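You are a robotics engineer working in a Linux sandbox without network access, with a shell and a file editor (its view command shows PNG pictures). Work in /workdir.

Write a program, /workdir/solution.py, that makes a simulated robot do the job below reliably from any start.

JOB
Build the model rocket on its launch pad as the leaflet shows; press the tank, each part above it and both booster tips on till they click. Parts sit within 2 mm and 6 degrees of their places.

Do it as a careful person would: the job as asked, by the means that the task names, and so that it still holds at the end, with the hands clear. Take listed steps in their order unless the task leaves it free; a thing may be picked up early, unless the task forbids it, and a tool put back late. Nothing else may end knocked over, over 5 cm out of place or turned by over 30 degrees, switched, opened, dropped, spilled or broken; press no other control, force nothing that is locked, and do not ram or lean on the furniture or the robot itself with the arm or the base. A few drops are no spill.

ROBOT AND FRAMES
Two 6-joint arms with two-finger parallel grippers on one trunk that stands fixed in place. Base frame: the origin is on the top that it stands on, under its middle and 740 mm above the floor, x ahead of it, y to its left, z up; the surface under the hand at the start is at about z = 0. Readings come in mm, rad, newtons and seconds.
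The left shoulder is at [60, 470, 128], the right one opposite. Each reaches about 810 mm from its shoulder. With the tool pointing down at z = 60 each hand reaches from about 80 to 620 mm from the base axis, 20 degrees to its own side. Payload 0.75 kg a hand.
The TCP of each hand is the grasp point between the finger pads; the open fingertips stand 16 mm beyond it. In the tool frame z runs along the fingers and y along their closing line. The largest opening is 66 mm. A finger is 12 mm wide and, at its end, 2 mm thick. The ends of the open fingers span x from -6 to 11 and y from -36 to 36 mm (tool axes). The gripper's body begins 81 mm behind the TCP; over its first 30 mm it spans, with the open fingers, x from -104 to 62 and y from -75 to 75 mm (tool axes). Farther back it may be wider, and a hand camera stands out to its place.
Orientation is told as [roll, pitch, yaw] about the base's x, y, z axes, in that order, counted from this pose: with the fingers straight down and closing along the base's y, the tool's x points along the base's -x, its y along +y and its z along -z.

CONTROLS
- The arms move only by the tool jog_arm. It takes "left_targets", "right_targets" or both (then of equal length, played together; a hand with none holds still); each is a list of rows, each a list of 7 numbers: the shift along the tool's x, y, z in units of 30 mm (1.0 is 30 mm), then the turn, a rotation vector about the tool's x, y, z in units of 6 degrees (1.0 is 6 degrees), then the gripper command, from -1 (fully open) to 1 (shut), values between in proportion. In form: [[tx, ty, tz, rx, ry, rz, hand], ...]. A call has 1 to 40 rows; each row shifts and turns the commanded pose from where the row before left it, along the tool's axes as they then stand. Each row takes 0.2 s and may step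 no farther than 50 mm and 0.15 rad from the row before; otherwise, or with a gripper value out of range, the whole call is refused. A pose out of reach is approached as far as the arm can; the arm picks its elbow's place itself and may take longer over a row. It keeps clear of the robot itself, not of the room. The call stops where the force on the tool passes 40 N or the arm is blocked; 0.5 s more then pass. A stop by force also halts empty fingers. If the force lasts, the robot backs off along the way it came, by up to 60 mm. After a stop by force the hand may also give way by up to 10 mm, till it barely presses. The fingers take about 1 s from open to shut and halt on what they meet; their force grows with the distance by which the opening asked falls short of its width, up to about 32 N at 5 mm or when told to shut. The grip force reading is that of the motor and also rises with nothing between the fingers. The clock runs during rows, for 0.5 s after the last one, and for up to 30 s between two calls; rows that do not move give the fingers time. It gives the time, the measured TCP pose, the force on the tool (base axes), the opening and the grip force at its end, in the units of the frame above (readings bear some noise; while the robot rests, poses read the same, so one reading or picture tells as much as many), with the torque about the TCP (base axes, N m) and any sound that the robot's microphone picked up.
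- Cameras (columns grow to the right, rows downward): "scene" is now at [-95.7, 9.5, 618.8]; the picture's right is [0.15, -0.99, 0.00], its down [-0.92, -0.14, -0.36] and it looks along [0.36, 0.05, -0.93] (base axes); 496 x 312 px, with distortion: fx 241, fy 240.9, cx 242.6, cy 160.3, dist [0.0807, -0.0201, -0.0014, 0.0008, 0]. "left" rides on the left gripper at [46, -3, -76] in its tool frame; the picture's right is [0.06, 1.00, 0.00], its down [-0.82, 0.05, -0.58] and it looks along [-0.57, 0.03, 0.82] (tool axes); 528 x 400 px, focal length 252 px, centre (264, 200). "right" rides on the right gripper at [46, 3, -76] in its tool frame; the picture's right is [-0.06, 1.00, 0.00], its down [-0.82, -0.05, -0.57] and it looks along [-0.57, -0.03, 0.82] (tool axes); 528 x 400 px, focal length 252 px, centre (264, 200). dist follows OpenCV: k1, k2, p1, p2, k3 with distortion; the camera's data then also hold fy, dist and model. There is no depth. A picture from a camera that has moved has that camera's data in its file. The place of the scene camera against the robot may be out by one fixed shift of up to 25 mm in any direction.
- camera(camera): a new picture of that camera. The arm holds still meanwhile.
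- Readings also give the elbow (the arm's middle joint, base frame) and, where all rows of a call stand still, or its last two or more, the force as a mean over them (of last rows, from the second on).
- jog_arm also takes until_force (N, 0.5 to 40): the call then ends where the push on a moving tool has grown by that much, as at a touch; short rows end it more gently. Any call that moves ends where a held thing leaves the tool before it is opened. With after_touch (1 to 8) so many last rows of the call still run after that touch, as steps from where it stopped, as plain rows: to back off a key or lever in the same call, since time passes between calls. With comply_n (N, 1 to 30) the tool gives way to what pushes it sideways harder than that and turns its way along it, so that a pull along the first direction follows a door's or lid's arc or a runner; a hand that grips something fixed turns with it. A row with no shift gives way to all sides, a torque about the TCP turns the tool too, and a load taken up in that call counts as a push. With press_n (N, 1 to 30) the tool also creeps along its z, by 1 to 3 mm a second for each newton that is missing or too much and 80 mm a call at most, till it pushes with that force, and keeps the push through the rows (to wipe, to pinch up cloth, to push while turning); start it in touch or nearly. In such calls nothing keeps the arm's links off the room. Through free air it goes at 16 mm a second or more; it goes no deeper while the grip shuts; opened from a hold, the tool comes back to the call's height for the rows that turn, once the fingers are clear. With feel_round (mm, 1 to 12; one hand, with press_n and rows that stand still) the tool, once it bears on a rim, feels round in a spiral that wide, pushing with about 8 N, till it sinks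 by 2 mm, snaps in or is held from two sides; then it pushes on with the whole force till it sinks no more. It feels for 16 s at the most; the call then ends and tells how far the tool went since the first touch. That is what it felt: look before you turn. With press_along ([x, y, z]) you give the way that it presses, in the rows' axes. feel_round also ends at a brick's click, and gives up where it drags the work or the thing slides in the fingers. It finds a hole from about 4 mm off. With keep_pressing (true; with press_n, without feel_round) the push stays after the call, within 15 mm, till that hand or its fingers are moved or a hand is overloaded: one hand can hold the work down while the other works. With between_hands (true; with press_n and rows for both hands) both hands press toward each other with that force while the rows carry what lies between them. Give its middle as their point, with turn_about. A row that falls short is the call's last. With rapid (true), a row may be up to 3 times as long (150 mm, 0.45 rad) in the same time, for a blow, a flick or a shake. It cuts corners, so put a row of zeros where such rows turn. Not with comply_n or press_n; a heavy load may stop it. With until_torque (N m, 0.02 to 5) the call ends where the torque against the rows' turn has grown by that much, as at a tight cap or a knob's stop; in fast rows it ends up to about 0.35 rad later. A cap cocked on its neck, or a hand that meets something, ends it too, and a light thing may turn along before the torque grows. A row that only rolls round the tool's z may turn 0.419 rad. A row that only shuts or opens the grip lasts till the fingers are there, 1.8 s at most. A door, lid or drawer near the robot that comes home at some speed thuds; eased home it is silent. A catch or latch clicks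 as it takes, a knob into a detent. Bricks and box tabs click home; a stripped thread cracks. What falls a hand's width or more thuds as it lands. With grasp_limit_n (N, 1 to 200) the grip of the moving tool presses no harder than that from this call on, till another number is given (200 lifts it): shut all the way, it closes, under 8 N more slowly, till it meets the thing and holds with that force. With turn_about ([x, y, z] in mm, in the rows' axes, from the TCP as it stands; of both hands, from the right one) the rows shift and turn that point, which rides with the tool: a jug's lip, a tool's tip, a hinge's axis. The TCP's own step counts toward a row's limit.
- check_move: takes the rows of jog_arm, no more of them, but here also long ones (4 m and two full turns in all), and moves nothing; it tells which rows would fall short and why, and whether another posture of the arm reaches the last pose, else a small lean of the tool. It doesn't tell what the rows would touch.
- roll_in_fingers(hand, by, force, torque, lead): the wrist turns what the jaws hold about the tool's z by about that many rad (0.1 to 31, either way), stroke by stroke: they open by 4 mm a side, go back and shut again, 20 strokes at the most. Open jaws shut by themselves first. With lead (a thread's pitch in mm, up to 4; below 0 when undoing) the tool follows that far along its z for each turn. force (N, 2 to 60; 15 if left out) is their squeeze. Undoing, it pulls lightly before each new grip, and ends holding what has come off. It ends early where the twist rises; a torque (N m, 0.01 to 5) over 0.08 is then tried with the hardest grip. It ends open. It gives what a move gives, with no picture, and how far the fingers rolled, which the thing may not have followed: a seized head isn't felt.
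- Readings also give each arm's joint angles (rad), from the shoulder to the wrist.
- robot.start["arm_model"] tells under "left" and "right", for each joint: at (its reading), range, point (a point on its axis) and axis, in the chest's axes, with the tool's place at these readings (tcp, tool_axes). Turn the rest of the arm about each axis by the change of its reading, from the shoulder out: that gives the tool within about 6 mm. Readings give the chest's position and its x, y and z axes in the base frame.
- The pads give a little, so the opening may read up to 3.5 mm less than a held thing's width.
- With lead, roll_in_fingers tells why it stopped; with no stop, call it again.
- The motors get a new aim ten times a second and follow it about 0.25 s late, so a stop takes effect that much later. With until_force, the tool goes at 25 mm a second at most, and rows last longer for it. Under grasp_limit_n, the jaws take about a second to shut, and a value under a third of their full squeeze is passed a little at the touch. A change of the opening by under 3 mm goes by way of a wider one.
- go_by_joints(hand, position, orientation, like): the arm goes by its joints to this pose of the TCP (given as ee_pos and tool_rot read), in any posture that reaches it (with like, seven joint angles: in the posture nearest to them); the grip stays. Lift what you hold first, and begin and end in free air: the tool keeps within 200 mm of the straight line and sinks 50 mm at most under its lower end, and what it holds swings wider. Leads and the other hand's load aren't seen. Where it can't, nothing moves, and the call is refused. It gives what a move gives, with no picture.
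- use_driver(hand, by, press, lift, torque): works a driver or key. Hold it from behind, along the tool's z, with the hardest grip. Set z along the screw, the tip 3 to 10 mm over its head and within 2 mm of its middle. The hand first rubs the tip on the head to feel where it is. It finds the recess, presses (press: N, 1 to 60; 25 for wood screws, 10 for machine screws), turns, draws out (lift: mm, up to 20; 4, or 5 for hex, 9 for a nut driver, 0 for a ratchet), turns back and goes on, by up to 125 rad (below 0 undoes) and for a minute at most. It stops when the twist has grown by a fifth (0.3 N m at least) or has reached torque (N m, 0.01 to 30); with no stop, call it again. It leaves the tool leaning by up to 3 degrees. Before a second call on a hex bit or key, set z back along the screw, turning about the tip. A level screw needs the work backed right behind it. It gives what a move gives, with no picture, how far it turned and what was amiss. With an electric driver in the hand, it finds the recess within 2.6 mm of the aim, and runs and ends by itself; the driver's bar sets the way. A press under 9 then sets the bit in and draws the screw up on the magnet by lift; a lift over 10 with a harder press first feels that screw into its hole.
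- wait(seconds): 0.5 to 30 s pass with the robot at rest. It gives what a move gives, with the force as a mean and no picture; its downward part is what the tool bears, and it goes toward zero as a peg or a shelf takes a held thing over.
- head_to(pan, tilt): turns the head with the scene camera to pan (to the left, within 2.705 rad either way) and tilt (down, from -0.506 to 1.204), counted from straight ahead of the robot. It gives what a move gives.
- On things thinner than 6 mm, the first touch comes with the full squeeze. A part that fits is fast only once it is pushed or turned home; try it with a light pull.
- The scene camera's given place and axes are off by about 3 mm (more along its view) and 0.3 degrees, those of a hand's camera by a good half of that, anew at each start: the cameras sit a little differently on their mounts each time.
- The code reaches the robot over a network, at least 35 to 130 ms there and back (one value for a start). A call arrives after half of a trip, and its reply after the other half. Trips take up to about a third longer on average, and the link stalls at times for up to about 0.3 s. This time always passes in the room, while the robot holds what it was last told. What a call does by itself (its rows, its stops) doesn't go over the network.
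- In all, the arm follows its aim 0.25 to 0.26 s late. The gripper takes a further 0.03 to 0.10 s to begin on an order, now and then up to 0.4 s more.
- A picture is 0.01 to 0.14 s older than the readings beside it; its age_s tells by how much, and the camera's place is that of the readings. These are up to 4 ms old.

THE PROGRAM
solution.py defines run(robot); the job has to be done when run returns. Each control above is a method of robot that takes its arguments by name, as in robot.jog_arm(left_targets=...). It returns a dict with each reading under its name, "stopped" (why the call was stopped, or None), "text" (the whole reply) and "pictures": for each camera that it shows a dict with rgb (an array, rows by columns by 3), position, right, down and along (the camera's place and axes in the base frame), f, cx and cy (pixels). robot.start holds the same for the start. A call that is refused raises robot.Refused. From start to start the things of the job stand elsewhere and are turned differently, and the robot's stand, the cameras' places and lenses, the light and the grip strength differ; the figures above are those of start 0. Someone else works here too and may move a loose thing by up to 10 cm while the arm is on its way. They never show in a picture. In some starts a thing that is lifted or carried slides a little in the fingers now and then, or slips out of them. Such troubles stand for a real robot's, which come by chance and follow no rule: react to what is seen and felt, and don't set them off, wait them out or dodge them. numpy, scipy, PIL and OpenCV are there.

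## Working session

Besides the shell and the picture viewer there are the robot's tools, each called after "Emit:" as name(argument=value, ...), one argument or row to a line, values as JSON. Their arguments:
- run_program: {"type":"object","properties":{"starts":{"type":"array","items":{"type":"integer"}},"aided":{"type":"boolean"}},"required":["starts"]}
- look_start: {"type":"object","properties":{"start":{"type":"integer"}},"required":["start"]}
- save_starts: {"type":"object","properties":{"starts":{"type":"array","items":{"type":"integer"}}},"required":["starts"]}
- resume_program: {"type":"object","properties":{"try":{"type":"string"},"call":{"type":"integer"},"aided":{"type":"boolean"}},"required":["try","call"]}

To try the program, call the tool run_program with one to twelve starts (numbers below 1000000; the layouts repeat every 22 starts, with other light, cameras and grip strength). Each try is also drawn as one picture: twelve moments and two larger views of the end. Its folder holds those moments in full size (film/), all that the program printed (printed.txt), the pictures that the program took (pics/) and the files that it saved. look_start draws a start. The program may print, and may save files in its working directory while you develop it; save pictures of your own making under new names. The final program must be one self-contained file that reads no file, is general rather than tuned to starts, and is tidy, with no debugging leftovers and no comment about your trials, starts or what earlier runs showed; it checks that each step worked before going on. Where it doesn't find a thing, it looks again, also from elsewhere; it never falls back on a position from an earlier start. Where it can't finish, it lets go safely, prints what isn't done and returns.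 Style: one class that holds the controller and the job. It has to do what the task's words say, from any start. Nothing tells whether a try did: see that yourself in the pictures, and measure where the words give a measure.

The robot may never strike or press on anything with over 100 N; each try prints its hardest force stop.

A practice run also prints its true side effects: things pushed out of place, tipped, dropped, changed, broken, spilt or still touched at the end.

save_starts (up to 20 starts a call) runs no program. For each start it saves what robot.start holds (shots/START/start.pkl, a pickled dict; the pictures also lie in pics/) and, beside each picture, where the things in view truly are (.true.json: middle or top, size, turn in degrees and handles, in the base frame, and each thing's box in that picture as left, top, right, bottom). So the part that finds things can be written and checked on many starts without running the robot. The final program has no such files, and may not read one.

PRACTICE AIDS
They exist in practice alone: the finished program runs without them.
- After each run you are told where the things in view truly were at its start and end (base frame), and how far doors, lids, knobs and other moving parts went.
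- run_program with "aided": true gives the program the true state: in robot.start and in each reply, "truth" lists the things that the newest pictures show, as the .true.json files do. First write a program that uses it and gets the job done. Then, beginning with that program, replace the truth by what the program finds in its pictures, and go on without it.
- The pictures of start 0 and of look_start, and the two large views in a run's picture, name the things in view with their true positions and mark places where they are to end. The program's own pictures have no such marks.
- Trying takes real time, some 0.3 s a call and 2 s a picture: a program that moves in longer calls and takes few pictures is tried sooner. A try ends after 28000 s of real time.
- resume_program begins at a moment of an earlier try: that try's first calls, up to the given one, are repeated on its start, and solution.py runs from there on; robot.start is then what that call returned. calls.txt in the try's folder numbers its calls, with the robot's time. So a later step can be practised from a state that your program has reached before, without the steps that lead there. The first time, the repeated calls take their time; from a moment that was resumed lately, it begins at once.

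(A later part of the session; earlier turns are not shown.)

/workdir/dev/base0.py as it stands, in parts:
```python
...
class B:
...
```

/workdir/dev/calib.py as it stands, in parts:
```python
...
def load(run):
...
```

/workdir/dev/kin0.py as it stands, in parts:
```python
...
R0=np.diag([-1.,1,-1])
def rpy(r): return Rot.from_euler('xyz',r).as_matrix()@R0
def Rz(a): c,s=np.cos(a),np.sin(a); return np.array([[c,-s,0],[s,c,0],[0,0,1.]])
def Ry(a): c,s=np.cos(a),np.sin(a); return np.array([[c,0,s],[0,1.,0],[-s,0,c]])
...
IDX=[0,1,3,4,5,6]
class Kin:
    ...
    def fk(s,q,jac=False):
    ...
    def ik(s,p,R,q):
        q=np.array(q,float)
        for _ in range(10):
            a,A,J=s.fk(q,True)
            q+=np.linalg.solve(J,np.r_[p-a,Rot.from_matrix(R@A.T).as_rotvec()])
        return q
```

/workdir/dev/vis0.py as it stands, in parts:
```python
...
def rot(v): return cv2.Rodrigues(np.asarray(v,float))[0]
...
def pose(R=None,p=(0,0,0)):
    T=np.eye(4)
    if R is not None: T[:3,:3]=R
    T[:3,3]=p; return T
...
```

```bash
cd /workdir; cat > dev/band.py <<'E'
import sys; sys.path.insert(0,'dev')
from vis0 import *
from kin0 import *
import pickle
np.set_printoptions(suppress=True,precision=1,linewidth=200,floatmode='fixed')
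def trace(run,h):
    L=pickle.load(open(f'runs/{run}/log.pkl','rb')); s=L[0][2]; K=Kin(s,h); C=None; out=[]
    q=np.array(s[h+'_joint angles'])[IDX]
    for i,(n,k,o) in enumerate(L):
        if n=='go_by_joints' and k['hand']==h: C=pose(rpy(k['orientation']),k['position'])
        elif n=='jog_arm' and h+'_targets' in k and C is not None:
            for r in k[h+'_targets']: C=C@pose(rot(np.array(r[3:6])*np.radians(6)),np.array(r[:3])*30)
            if 'out of reach' in o['text'] or o['stopped']: C=None; continue
        else: continue
        q1=np.array(o[h+'_joint angles'])[IDX]; qc=K.ik(C[:3,3],C[:3,:3],q1)
        out.append((i,n,q1,q1-q,qc-q1,o[h+'_wrist_force'],np.array(o[h+'_ee_pos'])-C[:3,3])); q=q1
    return out
if __name__=='__main__':
  for i,n,q,dq,e,F,d in trace(sys.argv[1],sys.argv[2]): print('%3d'%i,n[:2],'moved',' '.join('%6.0f'%x for x in dq*1000),'| cmd-q',' '.join('%6.1f'%x for x in e*1000),'|',d,np.array(F))
E
python dev/band.py 006_start0 right | head -60
```

```text
  1 go moved   -244   -986   1118      0   -141   -239 | cmd-q   -3.5  -14.0   -0.5   -1.4   -0.3   -1.3 | [ 0.4  2.4 -3.8] [4.5 5.9 4.5]
  3 jo moved    662    686   -658      1    -19    659 | cmd-q    3.1    0.2  -25.6   -2.2    1.1    8.4 | [ 0.9 -3.9 -7.4] [ -2.3 -12.5  -5.6]
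  4 jo moved     -2      2    196      0   -199      2 | cmd-q    5.1  -12.1   -5.2   -2.2   -5.9    6.2 | [ 1.5 -1.9 -7.1] [2.2 6.3 3.1]
  6 jo moved    -37      2     -4      0      3    -31 | cmd-q   -0.3    0.3  -23.5   -2.2   -1.1   -5.2 | [-2.1 -5.0 -6.6] [ -3.2 -12.2  -4.2]
  7 jo moved     39      0      7      0     -9     29 | cmd-q    3.1  -14.1   -8.2   -2.2    0.1    8.2 | [ 0.9 -1.7 -8.8] [2.1 8.4 3.0]
  9 jo moved     41      0     14      0     -1     40 | cmd-q    5.2  -25.2   -5.2   -2.2   -4.9   11.3 | [  1.7  -1.5 -12.5] [ 2.5 13.6  2.0]
 10 jo moved    -41      0     -7      0      5    -31 | cmd-q    3.1  -14.1  -15.2   -2.2   -3.9   -0.8 | [  0.3  -4.1 -10.6] [-1.5 -7.0 -3.7]
 12 jo moved      1     64   -111      0     38      0 | cmd-q    9.3   -2.3  -23.3   -2.2    1.3    6.4 | [ 2.7 -4.9 -7.9] [ -1.1 -12.8  -4.4]
 13 jo moved      0    -49     94      0    -36      0 | cmd-q    2.1  -29.1    1.8   -2.2   -5.9   -0.8 | [  0.2   0.2 -12.9] [ 2.8 14.8  1.5]
 15 jo moved     -3    -68    103      0    -33     -5 | cmd-q   -2.7  -32.1    5.9   -2.2   -9.0   -3.6 | [ -1.6   1.5 -11.8] [ 1.0 12.6  1.3]
 16 jo moved      2     42    -80      0     27      0 | cmd-q    3.1   -3.1  -21.2   -2.2    0.1    4.2 | [ 0.8 -4.7 -7.1] [ -2.1 -12.7  -3.1]
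 18 jo moved      0     17     57      0    -87      0 | cmd-q    3.1   -8.4    4.3   -2.2   -7.2    4.1 | [ 1.6 -0.4 -2.5] [0.0 0.6 3.5]
 19 jo moved      0      0    -54      0     84      0 | cmd-q    3.1  -20.1  -24.2   -2.2    3.1    4.2 | [  0.5  -4.3 -16.6] [ 0.2 -3.9 -4.3]
 21 jo moved     -4    -96    141     21   -196     -5 | cmd-q   -4.8  -27.9   -2.6    5.3   -7.1   -8.3 | [ -1.5  -0.8 -14.1] [ 1.6 12.9  1.9]
 22 jo moved      4     77   -139    -22    192      5 | cmd-q    3.1   -1.1  -26.2   -1.2    7.1    4.2 | [ 1.2 -4.8 -8.2] [ -1.7 -13.3  -3.8]
 24 jo moved      5    119   -180    -21    210      5 | cmd-q    8.6   -4.5  -22.2   -4.6    5.4    8.0 | [ 2.3 -3.7 -7.8] [ -1.0 -14.6  -3.3]
 25 jo moved      0    -91    155     19   -201      0 | cmd-q   -1.9  -29.1   -1.2    0.8   -1.9   -0.8 | [ -0.7   0.4 -13.9] [ 1.0 15.4  1.8]
 27 jo moved    -63      0    -14    140     40    -65 | cmd-q   -1.9   -5.9  -15.5    6.7   -1.2   -4.2 | [ 0.0 -3.6 -7.5] [ -3.7 -11.9  -2.7]
 28 jo moved     54     -2     16   -133    -40     55 | cmd-q    7.1  -27.1   -3.2   -6.2   -1.9    9.2 | [  2.3  -0.5 -13.7] [ 3.1 11.4  1.0]
 30 jo moved     63    -12     30   -145    -33     73 | cmd-q    8.6  -29.9   -3.0  -10.9    0.3   13.1 | [  1.6   0.2 -14.6] [ 2.6 15.2  2.8]
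 31 jo moved    -54      0     -7    133     24    -58 | cmd-q   -1.9  -15.1  -26.2    5.8    7.1   -5.8 | [ -0.5  -4.1 -14.5] [-1.5 -4.6 -4.1]
 33 jo moved      0      0     -5      3      4   -145 | cmd-q   -1.9  -15.0  -21.4    2.8    3.2  -10.8 | [ -0.9  -3.4 -12.9] [-1.6 -7.8 -4.3]
 34 jo moved      0      0     -9      5      9    130 | cmd-q   -1.9  -15.1  -12.2   -2.2   -5.9    9.2 | [ -1.9  -3.0 -10.4] [-1.1 -5.0 -3.1]
 36 jo moved      0      0      0     -1     -6    148 | cmd-q   -1.9  -15.2  -12.1   -1.2   -0.1   11.2 | [ -1.5  -1.9 -10.4] [0.6 4.2 0.4]
 37 jo moved      0      0      0      0      0   -135 | cmd-q   -1.9  -15.1  -12.2   -1.2    0.1   -3.8 | [ -1.5  -2.0 -10.4] [-0.6  3.5  0.5]
 39 jo moved     36     -3    -73     -2     96    828 | cmd-q    5.4  -23.8  -26.1    0.7    2.0   11.5 | [  2.2  -3.2 -18.3] [ 0.7 -0.6 -5.3]
 41 jo moved    -29    169   -254    101    267   -239 | cmd-q   -7.2    7.3  -40.4    5.0   18.2   -8.3 | [-2.8 -3.8 -7.8] [ -2.7 -13.9  -5.5]
 43 jo moved    -28    -72     77   -101   -197   -290 | cmd-q   -5.4  -30.2   -6.2    0.8   -1.1   -7.2 | [ -2.0   0.9 -16.5] [ 3.0 16.9  3.5]
 45 jo moved     66   -165    159    -93    -94   -173 | cmd-q    3.9  -27.4   -5.6   -5.7    0.3   -4.9 | [  0.5   1.7 -13.8] [ 2.9 14.3  5.4]
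 47 jo moved    -50    -11    248     91   -159   -290 | cmd-q   -7.1  -11.5   -4.5    2.8    0.9  -10.1 | [-2.4 -0.3 -6.0] [0.3 6.6 3.0]
 49 jo moved     50    211   -386      2    222   -186 | cmd-q    6.2    4.5  -32.6   -2.7    4.6   -0.8 | [ 2.2 -5.6 -7.6] [ -0.7 -14.0  -4.3]
 51 jo moved     -2   -144     -7     -2    132   -243 | cmd-q   -5.3  -35.1   -9.1    2.6    1.3  -11.0 | [ -2.1   3.3 -18.4] [-0.3  1.0 -3.9]
 53 jo moved    -94      0    -14     19     74   -330 | cmd-q   -3.1  -29.8   -4.8    1.3    0.7   -8.5 | [ -0.7   3.2 -14.0] [0.2 7.6 0.1]
 55 jo moved     75    -42    196    -15   -218   -164 | cmd-q    8.2  -30.3    1.1   -1.7   -9.4   -2.6 | [  3.0   0.5 -12.4] [ 3.1 14.4  3.0]
 57 jo moved   -157    -13     57    117   -114   -403 | cmd-q    0.2  -28.5    4.8    5.1   -7.6   -8.1 | [  1.7   0.8 -11.2] [ 4.6 14.1  3.2]
 59 jo moved    131    -15    -12   -116    105   -105 | cmd-q    5.2  -32.2   -7.4   -3.1   -7.0   -3.7 | [  2.0  -0.7 -15.6] [-0.6  0.2 -3.9]
 61 jo moved     94      1      9   -143    -49   -146 | cmd-q    1.7   -3.8    0.2   -2.3   -4.2   -7.2 | [ 0.7 -0.5 -1.9] [0.7 1.5 3.4]
 63 jo moved    -91      2    145    135   -138   -337 | cmd-q   -1.6   -9.9   -0.5    4.6   -6.4   -4.4 | [-0.7 -1.1 -4.6] [0.2 6.2 2.6]
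 65 jo moved      2    147   -470   -108    264   -248 | cmd-q    2.6   -3.8  -23.5   -1.6    0.6   -9.2 | [ 0.6 -3.1 -8.4] [ -1.6 -14.6  -7.2]
 67 jo moved    -31   -196    281    108    -16   -264 | cmd-q  -10.0  -23.8   -4.4    4.3    1.1   -9.9 | [ -2.4   2.6 -11.0] [ 1.4 12.3  4.8]
 69 jo moved     38    192     39    -63    -66   -185 | cmd-q    6.8   -5.1   -8.7   -7.7   -0.4   -7.0 | [ 0.7 -1.8 -4.5] [ 0.5 -1.2  2.6]
 71 jo moved   -677   -754    471     68    113   2093 | cmd-q   -3.5  -12.0  -11.5    0.6    1.7    9.7 | [-0.2  0.6 -6.5] [ 2.5  3.5 -0.8]
```

```bash
cd /workdir; cat > dev/band2.py <<'E'
import sys; sys.path.insert(0,'dev')
from band import *
np.set_printoptions(precision=2)
for run in ('006_start0','006_start5','006_start14'):
  L=pickle.load(open(f'runs/{run}/log.pkl','rb'))
  for h in ('right','left'):
    K=Kin(L[0][2],h); tr=trace(run,h); tau=[];E=[];G=[]
    for i,n,q,dq,e,F,d in tr:
        p,R,J=K.fk(q,True); J[:3]/=1000
        tau.append(J.T@np.r_[F,L[i][2][h+'_ft_torque']]); E.append(e)
        pc=p-R[:,2]*199.7
        G.append([np.cross(J[3:,j],(pc-p)/1000)[2]+J[2,j] for j in range(6)])
    tau,E,G=map(np.array,(tau,E,G)); print(run,h,len(tau))
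    for j in range(6):
        A=np.c_[tau[:,j],np.ones(len(tau)),G[:,j]*(j in(1,2))]; c=np.linalg.lstsq(A,E[:,j],rcond=None)[0]
        print('  j',j,'kp %.1f'%(-1/c[0]),'off %.1f  g %.1f'%(c[1]*1000,c[2]*1000),'res %.1f'%(np.std(A@c-E[:,j])*1000),'tau range',np.percentile(tau[:,j],[0,10,90,100]),'G',np.percentile(G[:,j],[0,100]))
E
python dev/band2.py
```

```text
006_start0 right 42
  j 0 kp 113.7 off 0.8  g 0.0 res 3.5 tau range [-0.84 -0.53  0.42  0.65] G [0.00 0.00]
  j 1 kp -404.5 off -24.8  g -17.5 res 11.2 tau range [-1.53 -1.08  1.68  2.31] G [-0.50 -0.26]
  j 2 kp 319.4 off 351.3  g 1217.6 res 5.4 tau range [-4.26 -3.89  3.96  4.30] G [-0.30 -0.30]
  j 3 kp -103.6 off -0.6  g 0.0 res 3.3 tau range [-0.26 -0.21  0.26  0.29] G [-0.00  0.00]
  j 4 kp -778.0 off -0.4  g 0.0 res 4.4 tau range [-3.37 -2.89  2.51  2.96] G [-0.00  0.00]
  j 5 kp 17.0 off 1.4  g 0.0 res 3.1 tau range [-0.15 -0.13  0.14  0.15] G [-0.00  0.00]
006_start0 left 42
  j 0 kp 961.7 off 1.5  g 0.0 res 4.5 tau range [-0.67 -0.40  0.50  0.65] G [0.00 0.00]
  j 1 kp -155.2 off -21.2  g 10.9 res 9.8 tau range [-1.46 -0.92  1.67  2.26] G [-0.53 -0.26]
  j 2 kp 425.2 off -270.8  g -888.9 res 8.9 tau range [-4.59 -4.09  3.98  4.30] G [-0.30 -0.28]
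  j 3 kp 503.8 off 0.1  g 0.0 res 4.3 tau range [-0.34 -0.17  0.14  0.22] G [-0.00  0.00]
  j 4 kp -1223.7 off -1.0  g 0.0 res 7.1 tau range [-4.09 -3.28  2.90  3.42] G [-0.00  0.00]
  j 5 kp 18.6 off 1.8  g 0.0 res 2.8 tau range [-0.14 -0.12  0.14  0.16] G [-0.00  0.00]
006_start5 right 42
  j 0 kp 123.3 off -0.3  g 0.0 res 4.6 tau range [-0.56 -0.38  0.54  0.72] G [0.00 0.00]
  j 1 kp -229.0 off -14.4  g 10.1 res 11.4 tau range [-1.74 -1.00  1.38  1.99] G [-0.52 -0.26]
  j 2 kp 359.0 off -26.4  g -52.7 res 4.8 tau range [-3.89 -3.75  3.71  3.81] G [-0.30 -0.29]
  j 3 kp -387.9 off 0.1  g 0.0 res 3.5 tau range [-0.21 -0.13  0.23  0.29] G [-0.00  0.00]
  j 4 kp -907.7 off 1.4  g 0.0 res 4.1 tau range [-3.38 -2.78  2.57  2.79] G [-0.00  0.00]
  j 5 kp 15.7 off -0.5  g 0.0 res 3.5 tau range [-0.13 -0.11  0.11  0.13] G [-0.00  0.00]
006_start5 left 25
  j 0 kp 124.8 off 0.8  g 0.0 res 3.1 tau range [-0.69 -0.28  0.59  0.81] G [0.00 0.00]
  j 1 kp -123.6 off -5.2  g 26.0 res 44.6 tau range [-1.51 -1.14  1.94  2.41] G [-0.56 -0.26]
  j 2 kp -3481.3 off -3807.8  g -12767.5 res 34.3 tau range [-4.65 -4.31  4.18  4.34] G [-0.30 -0.27]
  j 3 kp -128.2 off -1.2  g 0.0 res 2.5 tau range [-0.27 -0.17  0.18  0.29] G [0.00 0.00]
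  j 4 kp -365.7 off 7.2  g 0.0 res 41.2 tau range [-4.22 -3.89  3.50  3.65] G [0.00 0.00]
  j 5 kp 20.3 off -0.3  g 0.0 res 2.4 tau range [-0.15 -0.15  0.15  0.17] G [-0.00  0.00]
006_start14 right 42
  j 0 kp 118.3 off -1.3  g 0.0 res 4.0 tau range [-0.80 -0.36  0.48  0.82] G [0.00 0.00]
  j 1 kp -137.4 off -9.7  g 25.7 res 10.9 tau range [-1.97 -1.16  1.67  2.14] G [-0.54 -0.26]
  j 2 kp 329.1 off 177.8  g 617.7 res 6.6 tau range [-4.75 -4.01  3.88  4.09] G [-0.30 -0.29]
  j 3 kp -173.7 off 1.7  g 0.0 res 3.4 tau range [-0.41 -0.18  0.18  0.43] G [-0.00  0.00]
  j 4 kp -788.0 off -1.8  g 0.0 res 4.8 tau range [-4.08 -3.27  2.98  3.58] G [-0.00  0.00]
  j 5 kp 17.6 off -1.4  g 0.0 res 3.1 tau range [-0.13 -0.12  0.13  0.15] G [-0.00  0.00]
006_start14 left 42
  j 0 kp 194.6 off -0.2  g 0.0 res 4.0 tau range [-1.11 -0.34  0.50  1.40] G [0.00 0.00]
  j 1 kp -108.9 off -28.3  g -10.9 res 8.7 tau range [-1.28 -0.89  1.71  2.81] G [-0.53 -0.26]
  j 2 kp 361.0 off 67.3  g 272.1 res 9.3 tau range [-4.31 -4.16  4.02  4.22] G [-0.30 -0.27]
  j 3 kp -233.4 off 0.2  g 0.0 res 3.6 tau range [-0.51 -0.19  0.20  0.55] G [-0.00  0.00]
  j 4 kp -765.3 off 3.6  g 0.0 res 5.6 tau range [-4.08 -3.44  3.09  3.31] G [-0.00  0.00]
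  j 5 kp 18.3 off -0.0  g 0.0 res 3.0 tau range [-0.12 -0.10  0.13  0.16] G [-0.00  0.00]
```

```bash
cd /workdir; cat > dev/band3.py <<'E'
import sys; sys.path.insert(0,'dev')
from band import *
np.set_printoptions(precision=2)
for run in ('006_start0','006_start14'):
  L=pickle.load(open(f'runs/{run}/log.pkl','rb'))
  for h in ('right','left'):
    K=Kin(L[0][2],h); tr=trace(run,h); A=[];B=[];Y=[];Z=[]
    for i,n,q,dq,e,F,d in tr:
        p,R,J=K.fk(q,True); J[:3]/=1000; M=np.linalg.inv(J.T)
        g1=J[2,1]-np.cross(J[3:,1],R[:,2]*.1997)[2]
        cols=np.c_[M*e,M[:,1],M[:,2],M[:,1]*g1]
        A.append(cols[:3]); B.append(cols[3:]); Y.append(F); Z.append(L[i][2][h+'_ft_torque'])
    for a,y in((A,Y),(B,Z)):
        a=np.vstack(a); y=np.concatenate(y); c=np.linalg.lstsq(a,y,rcond=None)[0]
        print(run,h,c,'res',(a@c-y).reshape(-1,3).std(0),'of',y.reshape(-1,3).std(0))
E
python dev/band3.py; python - <<'E'
import pickle
L=pickle.load(open('/workdir/runs/004_start0/log.pkl','rb'))
for i,(n,k,o) in enumerate(L[:70]):
    if n!='camera' and n!='start' and n!='check_move': print(i,n,o['time'],o.get('right_ee_pos'),o.get('right_wrist_force'),o.get('right_ft_torque'))
E
```

```text
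006_start0 right [ -55.26  -83.68 -108.48  118.28  127.40   -6.42    0.06   -1.23    1.83] res [1.07 4.50 2.06] of [ 2.04 10.41  3.56]
006_start0 right [  4.52   4.16  -6.61  -0.99   1.94 -12.13  -0.19  -0.64   1.24] res [0.06 0.06 0.05] of [0.09 0.06 0.11]
006_start0 left [ -11.41 -238.38    6.52 -146.80   78.58  -24.91    0.19   -0.08   11.38] res [1.36 5.50 4.51] of [ 2.60 13.39  3.90]
006_start0 left [  3.95  -2.90  -1.48  -7.24   1.91 -12.12  -0.05  -0.27   0.89] res [0.08 0.06 0.05] of [0.09 0.07 0.11]
006_start14 right [  -4.60 -153.21  -43.09 1288.27   93.86  -30.63    2.37   -0.32   10.91] res [1.97 4.98 3.04] of [ 4.70 12.95  3.94]
006_start14 right [  8.96  -0.49  -1.65 -11.37  -2.00 -11.23  -0.01   0.24  -0.83] res [0.09 0.07 0.05] of [0.10 0.07 0.10]
006_start14 left [ -50.13 -206.54   -1.85 -326.90   26.47  -27.14    0.76    0.18    8.06] res [1.90 4.81 3.34] of [ 4.61 13.67  3.74]
006_start14 left [  1.93  -7.03   3.81 -11.62  -5.16 -10.82  -0.28  -0.04  -0.04] res [0.06 0.07 0.05] of [0.17 0.11 0.09]
1 jog_arm 2.2 [169.7, -15.1, 193.0] [4.3, 15.2, 3.2] [-0.05, 0.11, 0.14]
2 wait 3.2 [169.8, -15.3, 192.5] [4.2, 14.7, 4.5] [-0.09, 0.05, 0.09]
3 wait 4.3 [169.7, -15.4, 192.6] [3.2, 14.5, 3.2] [-0.07, 0.06, 0.1]
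4 wait 5.8 [169.7, -15.6, 192.7] [3.8, 13.7, 3.4] [-0.06, 0.07, 0.09]
5 wait 7.4 [169.7, -15.7, 192.5] [3.6, 12.1, 2.6] [-0.09, 0.07, 0.12]
6 wait 9.9 [169.6, -15.9, 192.7] [3.0, 11.4, 1.5] [-0.09, 0.01, 0.11]
7 wait 14.5 [169.5, -16.2, 193.0] [2.8, 9.8, 1.4] [-0.05, 0.04, 0.09]
8 wait 23.1 [169.5, -16.7, 193.9] [1.7, 7.5, 0.5] [-0.06, 0.07, 0.08]
9 wait 39.6 [169.1, -16.6, 195.1] [1.6, 4.0, 0.2] [-0.01, 0.04, 0.04]
10 jog_arm 41.0 [168.6, -18.4, 125.4] [1.1, 1.6, 4.0] [-0.09, 0.0, 0.13]
11 wait 42.0 [168.9, -18.4, 124.5] [0.6, 2.2, 4.4] [-0.11, 0.08, 0.08]
12 wait 43.0 [168.8, -18.5, 124.3] [1.6, 0.9, 3.2] [-0.09, 0.03, 0.09]
13 wait 44.6 [168.8, -18.6, 124.1] [0.6, 0.9, 2.4] [-0.1, 0.04, 0.12]
14 wait 46.1 [168.7, -18.8, 123.8] [-0.5, 0.0, 3.2] [-0.05, 0.03, 0.09]
15 wait 48.7 [168.6, -18.7, 123.5] [0.9, -1.0, 1.8] [-0.09, 0.04, 0.07]
16 wait 53.2 [168.2, -19.0, 122.9] [0.9, -0.8, 2.3] [-0.05, 0.04, 0.07]
17 wait 61.8 [168.0, -19.3, 121.5] [0.2, -0.8, 0.1] [0.02, -0.01, 0.1]
18 wait 78.3 [167.9, -19.8, 120.6] [1.1, -1.0, 1.0] [0.02, 0.04, 0.08]
19 jog_arm 79.1 [167.8, -20.2, 120.6] [-2.0, -10.1, -3.0] [0.14, -0.05, 0.02]
20 jog_arm 79.8 [167.8, -19.6, 121.4] [-4.0, -11.7, -3.0] [0.08, -0.01, -0.04]
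21 jog_arm 80.6 [170.1, -19.3, 121.9] [-3.2, -12.9, -2.1] [0.08, -0.02, -0.12]
22 jog_arm 81.3 [170.2, -18.8, 121.4] [-2.5, -11.8, -1.8] [0.08, -0.04, -0.13]
23 jog_arm 82.1 [170.3, -18.6, 121.9] [-3.0, -12.6, -2.3] [0.09, -0.05, -0.1]
24 jog_arm 82.9 [170.4, -18.7, 122.1] [-2.2, -10.2, -1.2] [0.0, 0.02, -0.03]
25 jog_arm 83.6 [170.5, -17.4, 122.3] [-2.6, -11.7, -1.8] [0.09, -0.02, 0.02]
26 jog_arm 84.4 [170.9, -16.6, 121.2] [-2.6, -11.9, -1.8] [0.11, -0.02, 0.03]
27 jog_arm 85.1 [171.2, -15.0, 121.4] [-2.9, -12.5, -2.0] [0.08, -0.02, 0.03]
28 jog_arm 85.9 [171.3, -14.7, 121.4] [-0.8, -5.0, 0.5] [-0.09, 0.0, 0.05]
29 jog_arm 86.7 [171.2, -14.3, 121.4] [-1.4, -7.1, 1.1] [-0.11, 0.03, 0.0]
30 jog_arm 87.4 [171.3, -13.8, 120.9] [-0.3, -5.2, 1.2] [-0.14, 0.01, 0.08]
31 jog_arm 88.8 [170.6, -17.5, 190.3] [0.0, 0.8, -4.3] [0.03, 0.0, -0.08]
32 jog_arm 90.1 [171.2, -14.9, 128.9] [0.2, 1.8, 4.0] [-0.06, 0.02, -0.07]
33 jog_arm 93.3 [170.1, -17.5, 115.4] [0.0, -2.0, -1.9] [0.14, 0.02, -0.01]
34 wait 94.8 [170.1, -17.4, 115.7] [-0.3, 0.4, -1.3] [0.02, 0.03, -0.04]
35 go_by_joints 96.0 [199.2, -97.6, 188.7] [3.9, 11.0, 1.6] [0.09, -0.09, -0.08]
36 wait 106.6 [199.0, -99.1, 188.7] [2.2, 7.9, 0.4] [0.03, -0.05, -0.11]
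40 jog_arm 108.1 [199.3, -99.0, 188.7] [3.4, 11.4, 3.1] [-0.07, 0.08, -0.08]
42 jog_arm 109.1 [199.5, -98.9, 188.7] [3.8, 10.8, 2.2] [-0.1, 0.1, -0.02]
44 jog_arm 111.3 [199.2, -99.6, 188.8] [-1.4, -2.7, -2.0] [0.11, -0.11, -0.08]
46 jog_arm 112.6 [199.1, -99.9, 189.0] [-2.3, -6.1, -2.6] [0.07, -0.08, -0.02]
```

```bash
cd /workdir; cat > dev/t_servo.py <<'E'
import numpy as np, pickle, cv2
from scipy.spatial.transform import Rotation as Rot
exec(open('/workdir/dev/kin0.py').read())
def pose(R,p):
    T=np.eye(4); T[:3,:3]=R; T[:3,3]=p; return T
def run(robot):
    rng=np.random.default_rng(0); log=[]
    def to_rpy(R): return [float(x) for x in Rot.from_matrix(R@R0).as_euler('xyz')]
    try:
      for h,s in (('right',-1),('left',1)):
        K=Kin(robot.start,h); S=dict()
        def read(o):
            q=np.array(o[h+'_joint angles'])[IDX]; S['qr']=q; S['q']=K.ik(np.array(o[h+'_ee_pos']),rpy(o[h+'_tool_rot']),q)
        def send(qs,tag):
            rows=[]
            for q in qs:
                p,R=K.fk(q); T=pose(R,p); D=np.linalg.inv(S['T'])@T; S['T']=T
                rows.append([float(x) for x in (*D[:3,3]/30,*Rot.from_matrix(D[:3,:3]).as_rotvec()/np.radians(6),-1)])
            q0=S['q']; c0=S['c']; o=robot.jog_arm(**{h+'_targets':rows}); read(o); S['c']=np.array(qs[-1])
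            log.append(dict(h=h,tag=tag,q0=q0,c0=c0,qs=np.array(qs),q=S['q'],qr=S['qr'],t=o['time'],F=o[h+'_wrist_force'],text=o['text'][:200] if 'out of reach' in o['text'] else ''))
        for p,r in (([200,s*130,150],[0,0,0]),([150,-s*30,120],[0,0,s*-1.0]),([170,-s*60,200],[0,-.45,s*-1.45]),([260,s*300,140],[0,0,s*.8])):
            R=Rz(r[2])@Ry(r[1])@R0
            o=robot.go_by_joints(hand=h,position=p,orientation=to_rpy(R)); read(o); S['T']=pose(R,p); S['c']=K.ik(np.array(p,float),R,S['q']); c=S['c'].copy()
            band=np.array([7,16,14,5,7,10])*1e-3
            for rep in range(4):
                sg=np.ones(6) if rep==0 else -sg if rep%2 else rng.choice([-1,1],6)*np.ones(6)
                a=S['c']; b=c+sg*band*2
                send([a+(b-a)*u for u in (.4,.7,.85,.95,1)],'ramp')
                for k in range(3): send([S['c']+sg*.002],'step2')
                send([S['c']+sg*.004*u for u in (.5,1)],'step4')
                send([S['c']+sg*.015*u for u in (.3,.6,.85,1)],'step15')
        robot.go_by_joints(hand=h,position=[250,s*350,280],orientation=[0,0,0])
    finally: pickle.dump((robot.start['arm_model'],log),open('log.pkl','wb'))
E
(cat dev/kin0.py; grep -v '^exec' dev/t_servo.py) > solution.py
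```

```text
(no output)
```

Emit:
run_program(
  starts=[0,5],
)

```text
start 0: the program ran to its end; ended at 216 s after 202 calls; force stops 0; side effects: none; picture: runs/007_start0/film.png
truly, at the start (base frame, mm): launch pad middle [139.0, -16.0, 18.0], turned -91.0 degrees; tail section middle [155.0, -255.0, 36.0], turned -50.0 degrees; fin middle [77.0, 248.0, 32.0], turned -1.0 degrees; fin middle [76.0, 202.0, 32.0], turned -1.0 degrees; fin middle [76.0, 156.0, 32.0], turned -1.0 degrees; fin middle [75.0, 110.0, 32.0], turned -1.0 degrees; booster middle [252.0, 135.0, 48.0], turned 26.0 degrees; booster middle [-43.0, 296.0, 48.0], turned -6.0 degrees; fuel tank middle [27.0, -206.0, 34.0], turned -91.0 degrees; booster tip middle [317.0, 248.0, 15.0], turned -132.0 degrees; booster tip middle [318.0, 155.0, 15.0], turned -142.0 degrees; stage adapter middle [305.0, -47.0, 16.0], turned -56.0 degrees; upper stage middle [243.0, -130.0, 25.0], turned 90.0 degrees; nose cone middle [167.0, -378.0, 24.0], turned 14.0 degrees; leaflet middle [489.0, 84.0, 133.0], turned -91.0 degrees; booster stand middle [244.0, 245.0, 18.0], turned -90.0 degrees
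truly, at the end (base frame, mm): launch pad middle [139.0, -16.0, 18.0], turned -91.0 degrees; tail section middle [155.0, -255.0, 36.0], turned -50.0 degrees; fin middle [77.0, 248.0, 32.0], turned -1.0 degrees; fin middle [76.0, 202.0, 32.0], turned -1.0 degrees; fin middle [76.0, 156.0, 32.0], turned -1.0 degrees; fin middle [75.0, 110.0, 32.0], turned -1.0 degrees; booster middle [252.0, 135.0, 48.0], turned 26.0 degrees; booster middle [-43.0, 296.0, 48.0], turned -6.0 degrees; fuel tank middle [27.0, -206.0, 34.0], turned -91.0 degrees; booster tip middle [317.0, 248.0, 15.0], turned -132.0 degrees; booster tip middle [318.0, 155.0, 15.0], turned -142.0 degrees; stage adapter middle [305.0, -47.0, 16.0], turned -56.0 degrees; upper stage middle [243.0, -130.0, 25.0], turned 90.0 degrees; nose cone middle [167.0, -378.0, 24.0], turned 14.0 degrees; booster stand middle [244.0, 245.0, 18.0], turned -90.0 degrees; fin rack middle [75.0, 179.0, 8.0], turned -91.0 degrees

start 5: the program ran to its end; ended at 216 s after 202 calls; force stops 0; side effects: none; picture: runs/007_start5/film.png
truly, at the start (base frame, mm): launch pad middle [226.0, -30.0, 18.0], turned 27.0 degrees; tail section middle [30.0, -172.0, 36.0], turned -34.0 degrees; fin middle [138.0, 258.0, 32.0], turned -6.0 degrees; fin middle [133.0, 212.0, 32.0], turned -6.0 degrees; fin middle [128.0, 166.0, 32.0], turned -6.0 degrees; fin middle [123.0, 121.0, 32.0], turned -6.0 degrees; booster middle [316.0, 122.0, 48.0], turned -123.0 degrees; booster middle [44.0, 79.0, 48.0], turned 114.0 degrees; fuel tank middle [183.0, -354.0, 34.0], turned 81.0 degrees; booster tip middle [299.0, 346.0, 15.0], turned -35.0 degrees; booster tip middle [160.0, 371.0, 15.0], turned 153.0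 degrees; stage adapter middle [341.0, -341.0, 16.0], turned 45.0 degrees; upper stage middle [298.0, -205.0, 25.0], turned 121.0 degrees; nose cone middle [51.0, -263.0, 24.0], turned 176.0 degrees; leaflet middle [483.0, 42.0, 133.0], turned -94.0 degrees; booster stand middle [244.0, 245.0, 18.0], turned -90.0 degrees
truly, at the end (base frame, mm): launch pad middle [226.0, -30.0, 18.0], turned 27.0 degrees; tail section middle [30.0, -172.0, 36.0], turned -34.0 degrees; fin middle [138.0, 258.0, 32.0], turned -6.0 degrees; fin middle [133.0, 212.0, 32.0], turned -6.0 degrees; fin middle [128.0, 166.0, 32.0], turned -6.0 degrees; fin middle [123.0, 121.0, 32.0], turned -6.0 degrees; booster middle [316.0, 122.0, 48.0], turned -123.0 degrees; booster middle [44.0, 79.0, 48.0], turned 114.0 degrees; fuel tank middle [183.0, -354.0, 34.0], turned 81.0 degrees; booster tip middle [299.0, 346.0, 15.0], turned -35.0 degrees; booster tip middle [160.0, 371.0, 15.0], turned 153.0 degrees; stage adapter middle [341.0, -341.0, 16.0], turned 45.0 degrees; upper stage middle [298.0, -205.0, 25.0], turned 121.0 degrees; nose cone middle [51.0, -263.0, 24.0], turned 176.0 degrees; booster stand middle [244.0, 245.0, 18.0], turned -90.0 degrees; fin rack middle [130.0, 189.0, 8.0], turned -96.0 degrees
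```

```bash
cd /workdir; python - <<'E'
import pickle,numpy as np
m,L=pickle.load(open('runs/007_start0/log.pkl','rb'))
f=lambda a,p=1:' '.join('%6.*f'%(p,x) for x in a*1000)
for l in L[:48]: print('%-6s'%l['tag'],'dc',f(l['qs'][-1]-l['c0'],0),'| dq',f(l['q']-l['q0']),'| c-q',f(l['qs'][-1]-l['q']),l['text'][:20])
print(f(L[3]['q']-L[3]['qr']))
for run in('007_start0','007_start5'):
  m,L=pickle.load(open(f'runs/{run}/log.pkl','rb'))
  for b in range(8):
    B=L[24*b:24*b+24]; lo=[];hi=[]
    E=np.array([l['qs'][-1]-l['q'] for l in B if l['tag']=='step15']); S=np.array([np.sign(l['qs'][-1]-l['c0']) for l in B if l['tag']=='step15'])
    hi=np.array([E[S[:,j]>0,j].mean() for j in range(6)]);lo=np.array([E[S[:,j]<0,j].mean() for j in range(6)])
    print(run,B[0]['h'][0],'mid',f((hi+lo)/2),'| half',f((hi-lo)/2),B[0]['q'].round(2))
E
```

```text
ramp   dc     14     32     28     10     14     20 | dq   17.1   14.4   27.8    5.8   11.1   22.3 | c-q    3.4   -7.6   -0.3    2.4    1.8    2.8 
step2  dc      2      2      2      2      2      2 | dq   -0.1   -0.9    1.4    0.8    3.0   -0.4 | c-q    5.5   -4.7    0.2    3.6    0.8    5.2 
step2  dc      2      2      2      2      2      2 | dq    2.1    2.0    5.6    5.6    4.1    2.0 | c-q    5.4   -4.6   -3.3   -0.0   -1.3    5.3 
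step2  dc      2      2      2      2      2      2 | dq    1.1    1.2    0.7    1.5   -0.2   -1.4 | c-q    6.3   -3.8   -2.0    0.5    0.9    8.6 
step4  dc      4      4      4      4      4      4 | dq    4.1    3.8    4.8    6.3    5.0    5.6 | c-q    6.2   -3.7   -2.8   -1.8   -0.1    7.1 
step15 dc     15     15     15     15     15     15 | dq   16.9   16.3   13.6    9.7   11.1   22.4 | c-q    4.3   -5.0   -1.4    3.5    3.8   -0.4 
ramp   dc    -53    -89    -81    -45    -53    -65 | dq  -43.3  -68.3  -65.2  -39.0  -51.7  -62.4 | c-q   -5.4  -25.6  -17.2   -2.6    2.5   -2.9 
step2  dc     -2     -2     -2     -2     -2     -2 | dq   -0.5   -0.6   -3.0   -4.7    1.6    0.6 | c-q   -6.9  -27.0  -16.3    0.2   -1.1   -5.5 
step2  dc     -2     -2     -2     -2     -2     -2 | dq   -4.8   -4.9   -1.8    1.0   -2.8   -4.2 | c-q   -4.1  -24.2  -16.4   -2.9   -0.3   -3.3 
step2  dc     -2     -2     -2     -2     -2     -2 | dq   -0.4    0.9   -4.1   -4.6    1.2   -1.4 | c-q   -5.7  -27.0  -14.3   -0.2   -3.5   -3.9 
step4  dc     -4     -4     -4     -4     -4     -4 | dq   -6.4   -2.4   -7.7   -1.2   -3.8   -6.6 | c-q   -3.3  -28.6  -10.7   -3.1   -3.7   -1.3 
step15 dc    -15    -15    -15    -15    -15    -15 | dq  -10.7  -18.2   -8.2  -16.0  -15.2   -8.0 | c-q   -7.6  -25.4  -17.5   -2.1   -3.4   -8.3 
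ramp   dc     53     89     81     25     25     25 | dq   41.1   64.0   74.0   18.6   13.3   15.3 | c-q    4.4   -0.4  -10.5    4.4    8.3    1.4 
step2  dc      2      2      2     -2     -2     -2 | dq    1.4    6.2    1.3    0.8    0.5   -0.9 | c-q    5.0   -4.6   -9.8    1.5    5.8    0.3 
step2  dc      2      2      2     -2     -2     -2 | dq    0.7    3.8   -1.4    0.2   -0.2    1.6 | c-q    6.3   -6.4   -6.4   -0.7    4.0   -3.3 
step2  dc      2      2      2     -2     -2     -2 | dq    0.1    0.5    0.0   -0.5   -1.8    0.3 | c-q    8.2   -4.9   -4.5   -2.1    3.8   -5.6 
step4  dc      4      4      4     -4     -4     -4 | dq    7.3    3.7    3.1   -6.1   -3.9   -1.7 | c-q    5.0   -4.6   -3.5    0.0    3.6   -7.8 
step15 dc     15     15     15    -15    -15    -15 | dq   15.5   17.5   12.7  -16.2  -11.7  -13.8 | c-q    4.5   -7.1   -1.2    1.2    0.4   -9.1 
ramp   dc    -53    -89    -81     45     53     65 | dq  -46.0  -67.2  -66.8   44.4   53.9   48.6 | c-q   -2.5  -28.9  -15.4    1.8   -0.5    7.4 
step2  dc     -2     -2     -2      2      2      2 | dq   -2.5   -9.2   -0.3    2.0   -3.7    1.1 | c-q   -2.0  -21.7  -17.2    1.8    5.2    8.3 
step2  dc     -2     -2     -2      2      2      2 | dq    0.5   -2.4   -0.7    0.4   -1.1    8.4 | c-q   -4.5  -21.3  -18.4    3.4    8.2    1.9 
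step2  dc     -2     -2     -2      2      2      2 | dq    0.5   -1.2    0.1   -1.1    3.9    0.8 | c-q   -7.0  -22.0  -20.6    6.5    6.4    3.1 
step4  dc     -4     -4     -4      4      4      4 | dq   -2.0   -3.6   -5.4    3.7   10.4    5.3 | c-q   -9.0  -22.4  -19.2    6.8    0.0    1.8 
step15 dc    -15    -15    -15     15     15     15 | dq  -17.4  -11.6  -18.4   18.8   13.2   13.5 | c-q   -6.6  -25.8  -15.8    2.9    1.8    3.3 
ramp   dc     14     32     28     10     14     20 | dq   10.5   30.9   13.6    3.6   11.7    4.0 | c-q    5.4   -6.9   -6.0    2.7    4.1    8.4 
step2  dc      2      2      2      2      2      2 | dq    2.8   -1.9    8.4    2.6   -1.0    2.3 | c-q    4.6   -3.0  -12.4    2.1    7.1    8.1 
step2  dc      2      2      2      2      2      2 | dq    2.1    2.5    2.0    1.3    3.7   -0.3 | c-q    4.5   -3.5  -12.3    2.7    5.4   10.4 
step2  dc      2      2      2      2      2      2 | dq    3.7    2.9    4.1    2.6    3.2   12.0 | c-q    2.8   -4.5  -14.4    2.1    4.2    0.3 
step4  dc      4      4      4      4      4      4 | dq    3.2    5.9   -1.0    2.2    4.2    2.6 | c-q    3.6   -6.3   -9.4    3.9    4.1    1.7 
step15 dc     15     15     15     15     15     15 | dq   10.9   14.8   10.2   19.1   18.4    7.2 | c-q    7.7   -6.1   -4.6   -0.2    0.6    9.6 
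ramp   dc    -53    -89    -81    -45    -53    -65 | dq  -38.9  -54.7  -75.8  -44.1  -45.5  -49.2 | c-q   -6.3  -40.4   -9.8   -1.1   -6.9   -6.2 
step2  dc     -2     -2     -2     -2     -2     -2 | dq   -1.9    0.2  -12.7   -5.2    4.8   -1.4 | c-q   -6.5  -42.6    0.9    2.1  -13.7   -6.8 
step2  dc     -2     -2     -2     -2     -2     -2 | dq   -5.2   -5.7    0.2    0.2   -5.3   -3.3 | c-q   -3.3  -39.0   -1.3   -0.1  -10.4   -5.5 
step2  dc     -2     -2     -2     -2     -2     -2 | dq   -2.3   -0.5    1.4    0.1   -6.3   -2.3 | c-q   -3.0  -40.5   -4.6   -2.2   -6.1   -5.3 
step4  dc     -4     -4     -4     -4     -4     -4 | dq   -3.2   -5.1   -0.7   -4.9   -1.9   -4.8 | c-q   -3.8  -39.4   -7.9   -1.3   -8.2   -4.5 
step15 dc    -15    -15    -15    -15    -15    -15 | dq  -13.0  -16.1  -11.8  -13.7  -16.1  -10.0 | c-q   -5.8  -38.2  -11.1   -2.6   -7.1   -9.5 
ramp   dc     25     25     25     45     53     65 | dq   14.4    0.9   24.0   43.4   40.1   48.6 | c-q    4.8  -14.1  -10.1   -1.0    5.8    6.9 
step2  dc     -2     -2     -2      2      2      2 | dq    0.8   -1.8    3.3    0.1    3.9    2.9 | c-q    2.0  -14.3  -15.4    0.9    4.0    6.1 
step2  dc     -2     -2     -2      2      2      2 | dq   -0.4    0.3   -0.5    0.7    2.0    2.6 | c-q    0.4  -16.5  -17.0    2.1    4.0    5.5 
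step2  dc     -2     -2     -2      2      2      2 | dq   -0.1   -0.3   -5.5    0.9    3.1    3.8 | c-q   -1.4  -18.3  -13.5    3.2    2.9    3.7 
step4  dc     -4     -4     -4      4      4      4 | dq   -1.4    1.6   -6.3   11.1    7.4   -0.0 | c-q   -4.1  -23.9  -11.2   -3.9   -0.6    7.7 
step15 dc    -15    -15    -15     15     15     15 | dq  -14.1   -4.3   -7.6    8.6   11.8   14.7 | c-q   -4.9  -34.6  -18.6    2.5    2.6    8.0 
ramp   dc     53     89     81    -45    -53    -65 | dq   40.8   62.8   63.8  -37.4  -47.3  -55.3 | c-q    7.3   -8.3   -1.4   -5.1   -3.1   -1.7 
step2  dc      2      2      2     -2     -2     -2 | dq    2.9    1.2    4.0   -4.3   -4.7   -2.6 | c-q    6.4   -7.6   -3.4   -2.8   -0.4   -1.2 
step2  dc      2      2      2     -2     -2     -2 | dq    2.3   -0.4    6.4   -0.1   -6.0   -1.6 | c-q    6.1   -5.2   -7.8   -4.7    3.7   -1.6 
step2  dc      2      2      2     -2     -2     -2 | dq    2.1    6.0    0.3   -5.1   -0.1    0.7 | c-q    5.9   -9.2   -6.1   -1.6    1.7   -4.3 
step4  dc      4      4      4     -4     -4     -4 | dq    6.6    3.0    0.7   -4.4   -1.0   -0.8 | c-q    3.4   -8.2   -2.8   -1.1   -1.3   -7.4 
step15 dc     15     15     15    -15    -15    -15 | dq   14.5   16.3   13.5  -14.2  -18.0  -17.2 | c-q    3.9   -9.5   -1.3   -2.0    1.7   -5.3 
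  -0.6   -0.3   -0.5    0.3    0.7   -0.9
007_start0 r mid   -1.3  -15.8   -9.0    1.4    0.6   -3.6 | half    5.7    9.8    7.7    1.8    2.2    5.1 [1.19 0.1  1.79 0.01 1.33 1.2 ]
007_start0 r mid    0.2  -22.1   -8.9   -0.6   -0.5    0.7 | half    5.6   14.3    6.0    1.7    2.1    8.1 [1.4  0.6  1.15 0.01 1.48 0.4 ]
007_start0 r mid    1.6  -19.6  -10.4   -2.0   -3.8    5.1 | half    4.7   15.6    4.6    2.5    2.3    4.6 [ 1.36  0.38  1.31  0.06  1.1  -0.1 ]
007_start0 r mid    3.1  -10.3  -11.3   -1.6    2.4    3.0 | half    5.7    5.8    7.6   -0.1    2.1    2.1 [ 0.72 -0.24  2.19  0.01  1.27  1.52]
007_start0 l mid   -1.9  -18.2   -6.7    0.7   -0.5   -1.4 | half    3.5    9.9    7.2    3.0    3.6    6.6 [1.19 0.09 1.79 0.01 1.33 1.19]
007_start0 l mid   -1.6  -21.5  -12.6    1.8    2.5   -0.6 | half    5.0   15.9    1.9    2.5    3.4    6.1 [1.4  0.6  1.15 0.01 1.47 0.41]
007_start0 l mid    0.4  -19.9  -10.1   -2.5   -3.9    2.4 | half    5.0   12.9    5.3    2.0    3.0    5.9 [ 1.36  0.37  1.31  0.06  1.1  -0.1 ]
007_start0 l mid   -2.0  -11.1   -8.0   -0.6    0.7   -3.5 | half    3.6    8.2    5.4    3.1    0.2    8.2 [ 0.71 -0.24  2.19  0.01  1.26  1.52]
007_start5 r mid   -0.0  -16.9   -6.9   -0.3    0.2   -0.7 | half    5.9    9.9    6.8    3.5    2.7    4.3 [1.19 0.1  1.79 0.01 1.33 1.2 ]
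007_start5 r mid   -1.1  -21.7  -10.4    0.7    1.2   -2.8 | half    5.8   14.9    3.3    1.8    3.3    4.1 [1.4  0.6  1.15 0.01 1.48 0.41]
007_start5 r mid    0.5  -22.5   -7.3    0.9   -5.7    2.4 | half    4.6   12.2    5.4    3.0    2.5    2.7 [ 1.36  0.38  1.3   0.06  1.1  -0.1 ]
007_start5 r mid   -2.2  -11.6   -8.7   -0.2    0.6   -1.3 | half    5.6    5.5    6.1    2.3    2.6    4.1 [ 0.71 -0.24  2.19  0.01  1.27  1.52]
007_start5 l mid    0.1  -16.8   -5.9   -1.0   -0.8    1.0 | half    5.4   10.7    7.2    0.7    1.0    3.9 [1.19 0.1  1.79 0.01 1.33 1.19]
007_start5 l mid   -1.2  -23.4   -7.8    0.1   -0.3    0.4 | half    4.8   14.2    5.0    1.3    4.5    5.4 [1.4  0.6  1.15 0.01 1.48 0.4 ]
007_start5 l mid    0.1  -21.2   -5.1    1.5   -7.1    0.4 | half    5.1   12.2    3.7    1.9    4.1    3.0 [ 1.36  0.37  1.31  0.06  1.1  -0.1 ]
007_start5 l mid   -1.5  -11.5   -9.4   -2.0    2.4   -1.6 | half    4.5    5.5    7.2    2.6    1.6    5.6 [ 0.71 -0.23  2.19  0.01  1.27  1.52]
```

```bash
cd /workdir; python - <<'E'
import sys; sys.path.insert(0,'dev')
import pickle,numpy as np
from kin0 import *
np.set_printoptions(precision=2,suppress=True,linewidth=200)
R=[];Q=[];N=[]
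for run in('007_start0','007_start5'):
  m,L=pickle.load(open(f'runs/{run}/log.pkl','rb'))
  K={h:Kin({'arm_model':m,'chest position':[0,0,128]},h) for h in('left','right')}
  for i,l in enumerate(L):
    N.append(l['q']-l['qr'])
    if l['tag'] in('step2','step4') and (i//6)%4<2:
        J=K[l['h']].fk(l['q'],True)[2]; e=(l['q']-l['q0'])-(l['qs'][-1]-l['c0']); Q.append(e)
        Z=Rz(-np.arctan2(J[0,0],-J[1,0])+np.pi); x=J@e; R.append(np.r_[Z@x[:3],Z@x[3:]*1000])
R=np.array(R);Q=np.array(Q)*1000
print('cart',R.std(0)); print(np.corrcoef(R.T)); print('joint',Q.std(0)); print(np.corrcoef(Q.T)); print('read noise',np.std(N,0)*1000)
print(np.array([l['qr'] for l in L[:12]])*1000)
print(np.array([l['q'] for l in L[:12]])*1000)
E
```

```text
cart [0.66 0.58 0.93 2.41 4.4  1.62]
[[ 1.   -0.16 -0.05  0.09 -0.73  0.25]
 [-0.16  1.   -0.07  0.26  0.14 -0.07]
 [-0.05 -0.07  1.   -0.13  0.11  0.02]
 [ 0.09  0.26 -0.13  1.   -0.08  0.14]
 [-0.73  0.14  0.11 -0.08  1.   -0.15]
 [ 0.25 -0.07  0.02  0.14 -0.15  1.  ]]
joint [1.7  2.29 2.89 2.63 3.85 2.44]
[[ 1.    0.02 -0.07 -0.5   0.    0.75]
 [ 0.02  1.   -0.56  0.15  0.66 -0.02]
 [-0.07 -0.56  1.   -0.02 -0.59 -0.01]
 [-0.5   0.15 -0.02  1.    0.22 -0.46]
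 [ 0.    0.66 -0.59  0.22  1.    0.04]
 [ 0.75 -0.02 -0.01 -0.46  0.04  1.  ]]
read noise [0.76 0.84 1.21 0.92 1.17 1.06]
[[1189.   94. 1792.    9. 1333. 1196.]
 [1192.   98. 1792.    9. 1337. 1199.]
 [1194.   99. 1796.    9. 1337. 1203.]
 [1196.  105. 1799.   16. 1344. 1204.]
 [1199.  106. 1803.   17. 1344. 1208.]
 [1211.  120. 1817.   35. 1354. 1218.]
 [1173.   49. 1751.   -7. 1307. 1164.]
 [1169.   49. 1745.   -9. 1311. 1162.]
 [1169.   45. 1745.  -12. 1302. 1162.]
 [1166.   44. 1742.  -12. 1304. 1157.]
 [1162.   42. 1738.  -16. 1297. 1154.]
 [1145.   30. 1723.  -28. 1285. 1136.]]
[[1188.44   95.09 1792.26   10.09 1333.2  1195.67]
 [1192.03   97.55 1792.94    8.74 1336.91 1199.47]
 [1194.     98.58 1798.25    8.98 1335.94 1201.16]
 [1195.56  104.51 1798.9    14.58 1344.08 1203.47]
 [1198.73  106.08 1802.89   17.64 1343.58 1208.46]
 [1211.94  120.78 1817.18   35.17 1354.79 1218.73]
 [1172.54   49.56 1750.14   -7.74 1308.2  1164.38]
 [1170.05   48.72 1744.79   -8.31 1310.83 1161.93]
 [1169.29   44.18 1745.46  -13.24 1300.62 1162.05]
 [1166.22   45.04 1741.32  -12.96 1303.84 1156.87]
 [1162.21   41.66 1737.89  -17.11 1297.83 1154.44]
 [1145.33   29.14 1723.31  -28.04 1283.85 1136.14]]
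```

```bash
cd /workdir; python - <<'E'
import cv2,numpy as np
ims=[cv2.imread(f'shots/{n}/pics/000_scene.png') for n in (1,3,6,9,11,13,15,17,19)]
print([i.shape for i in ims])
ims=[cv2.resize(i,(620,390),interpolation=cv2.INTER_CUBIC) for i in ims]
cv2.imwrite('pics/scenes.png',np.vstack([np.hstack(ims[i:i+3]) for i in (0,3,6)]))
E
```

```text
[(312, 496, 3), (312, 496, 3), (312, 496, 3), (312, 496, 3), (312, 496, 3), (312, 496, 3), (312, 496, 3), (312, 496, 3), (312, 496, 3)]
```

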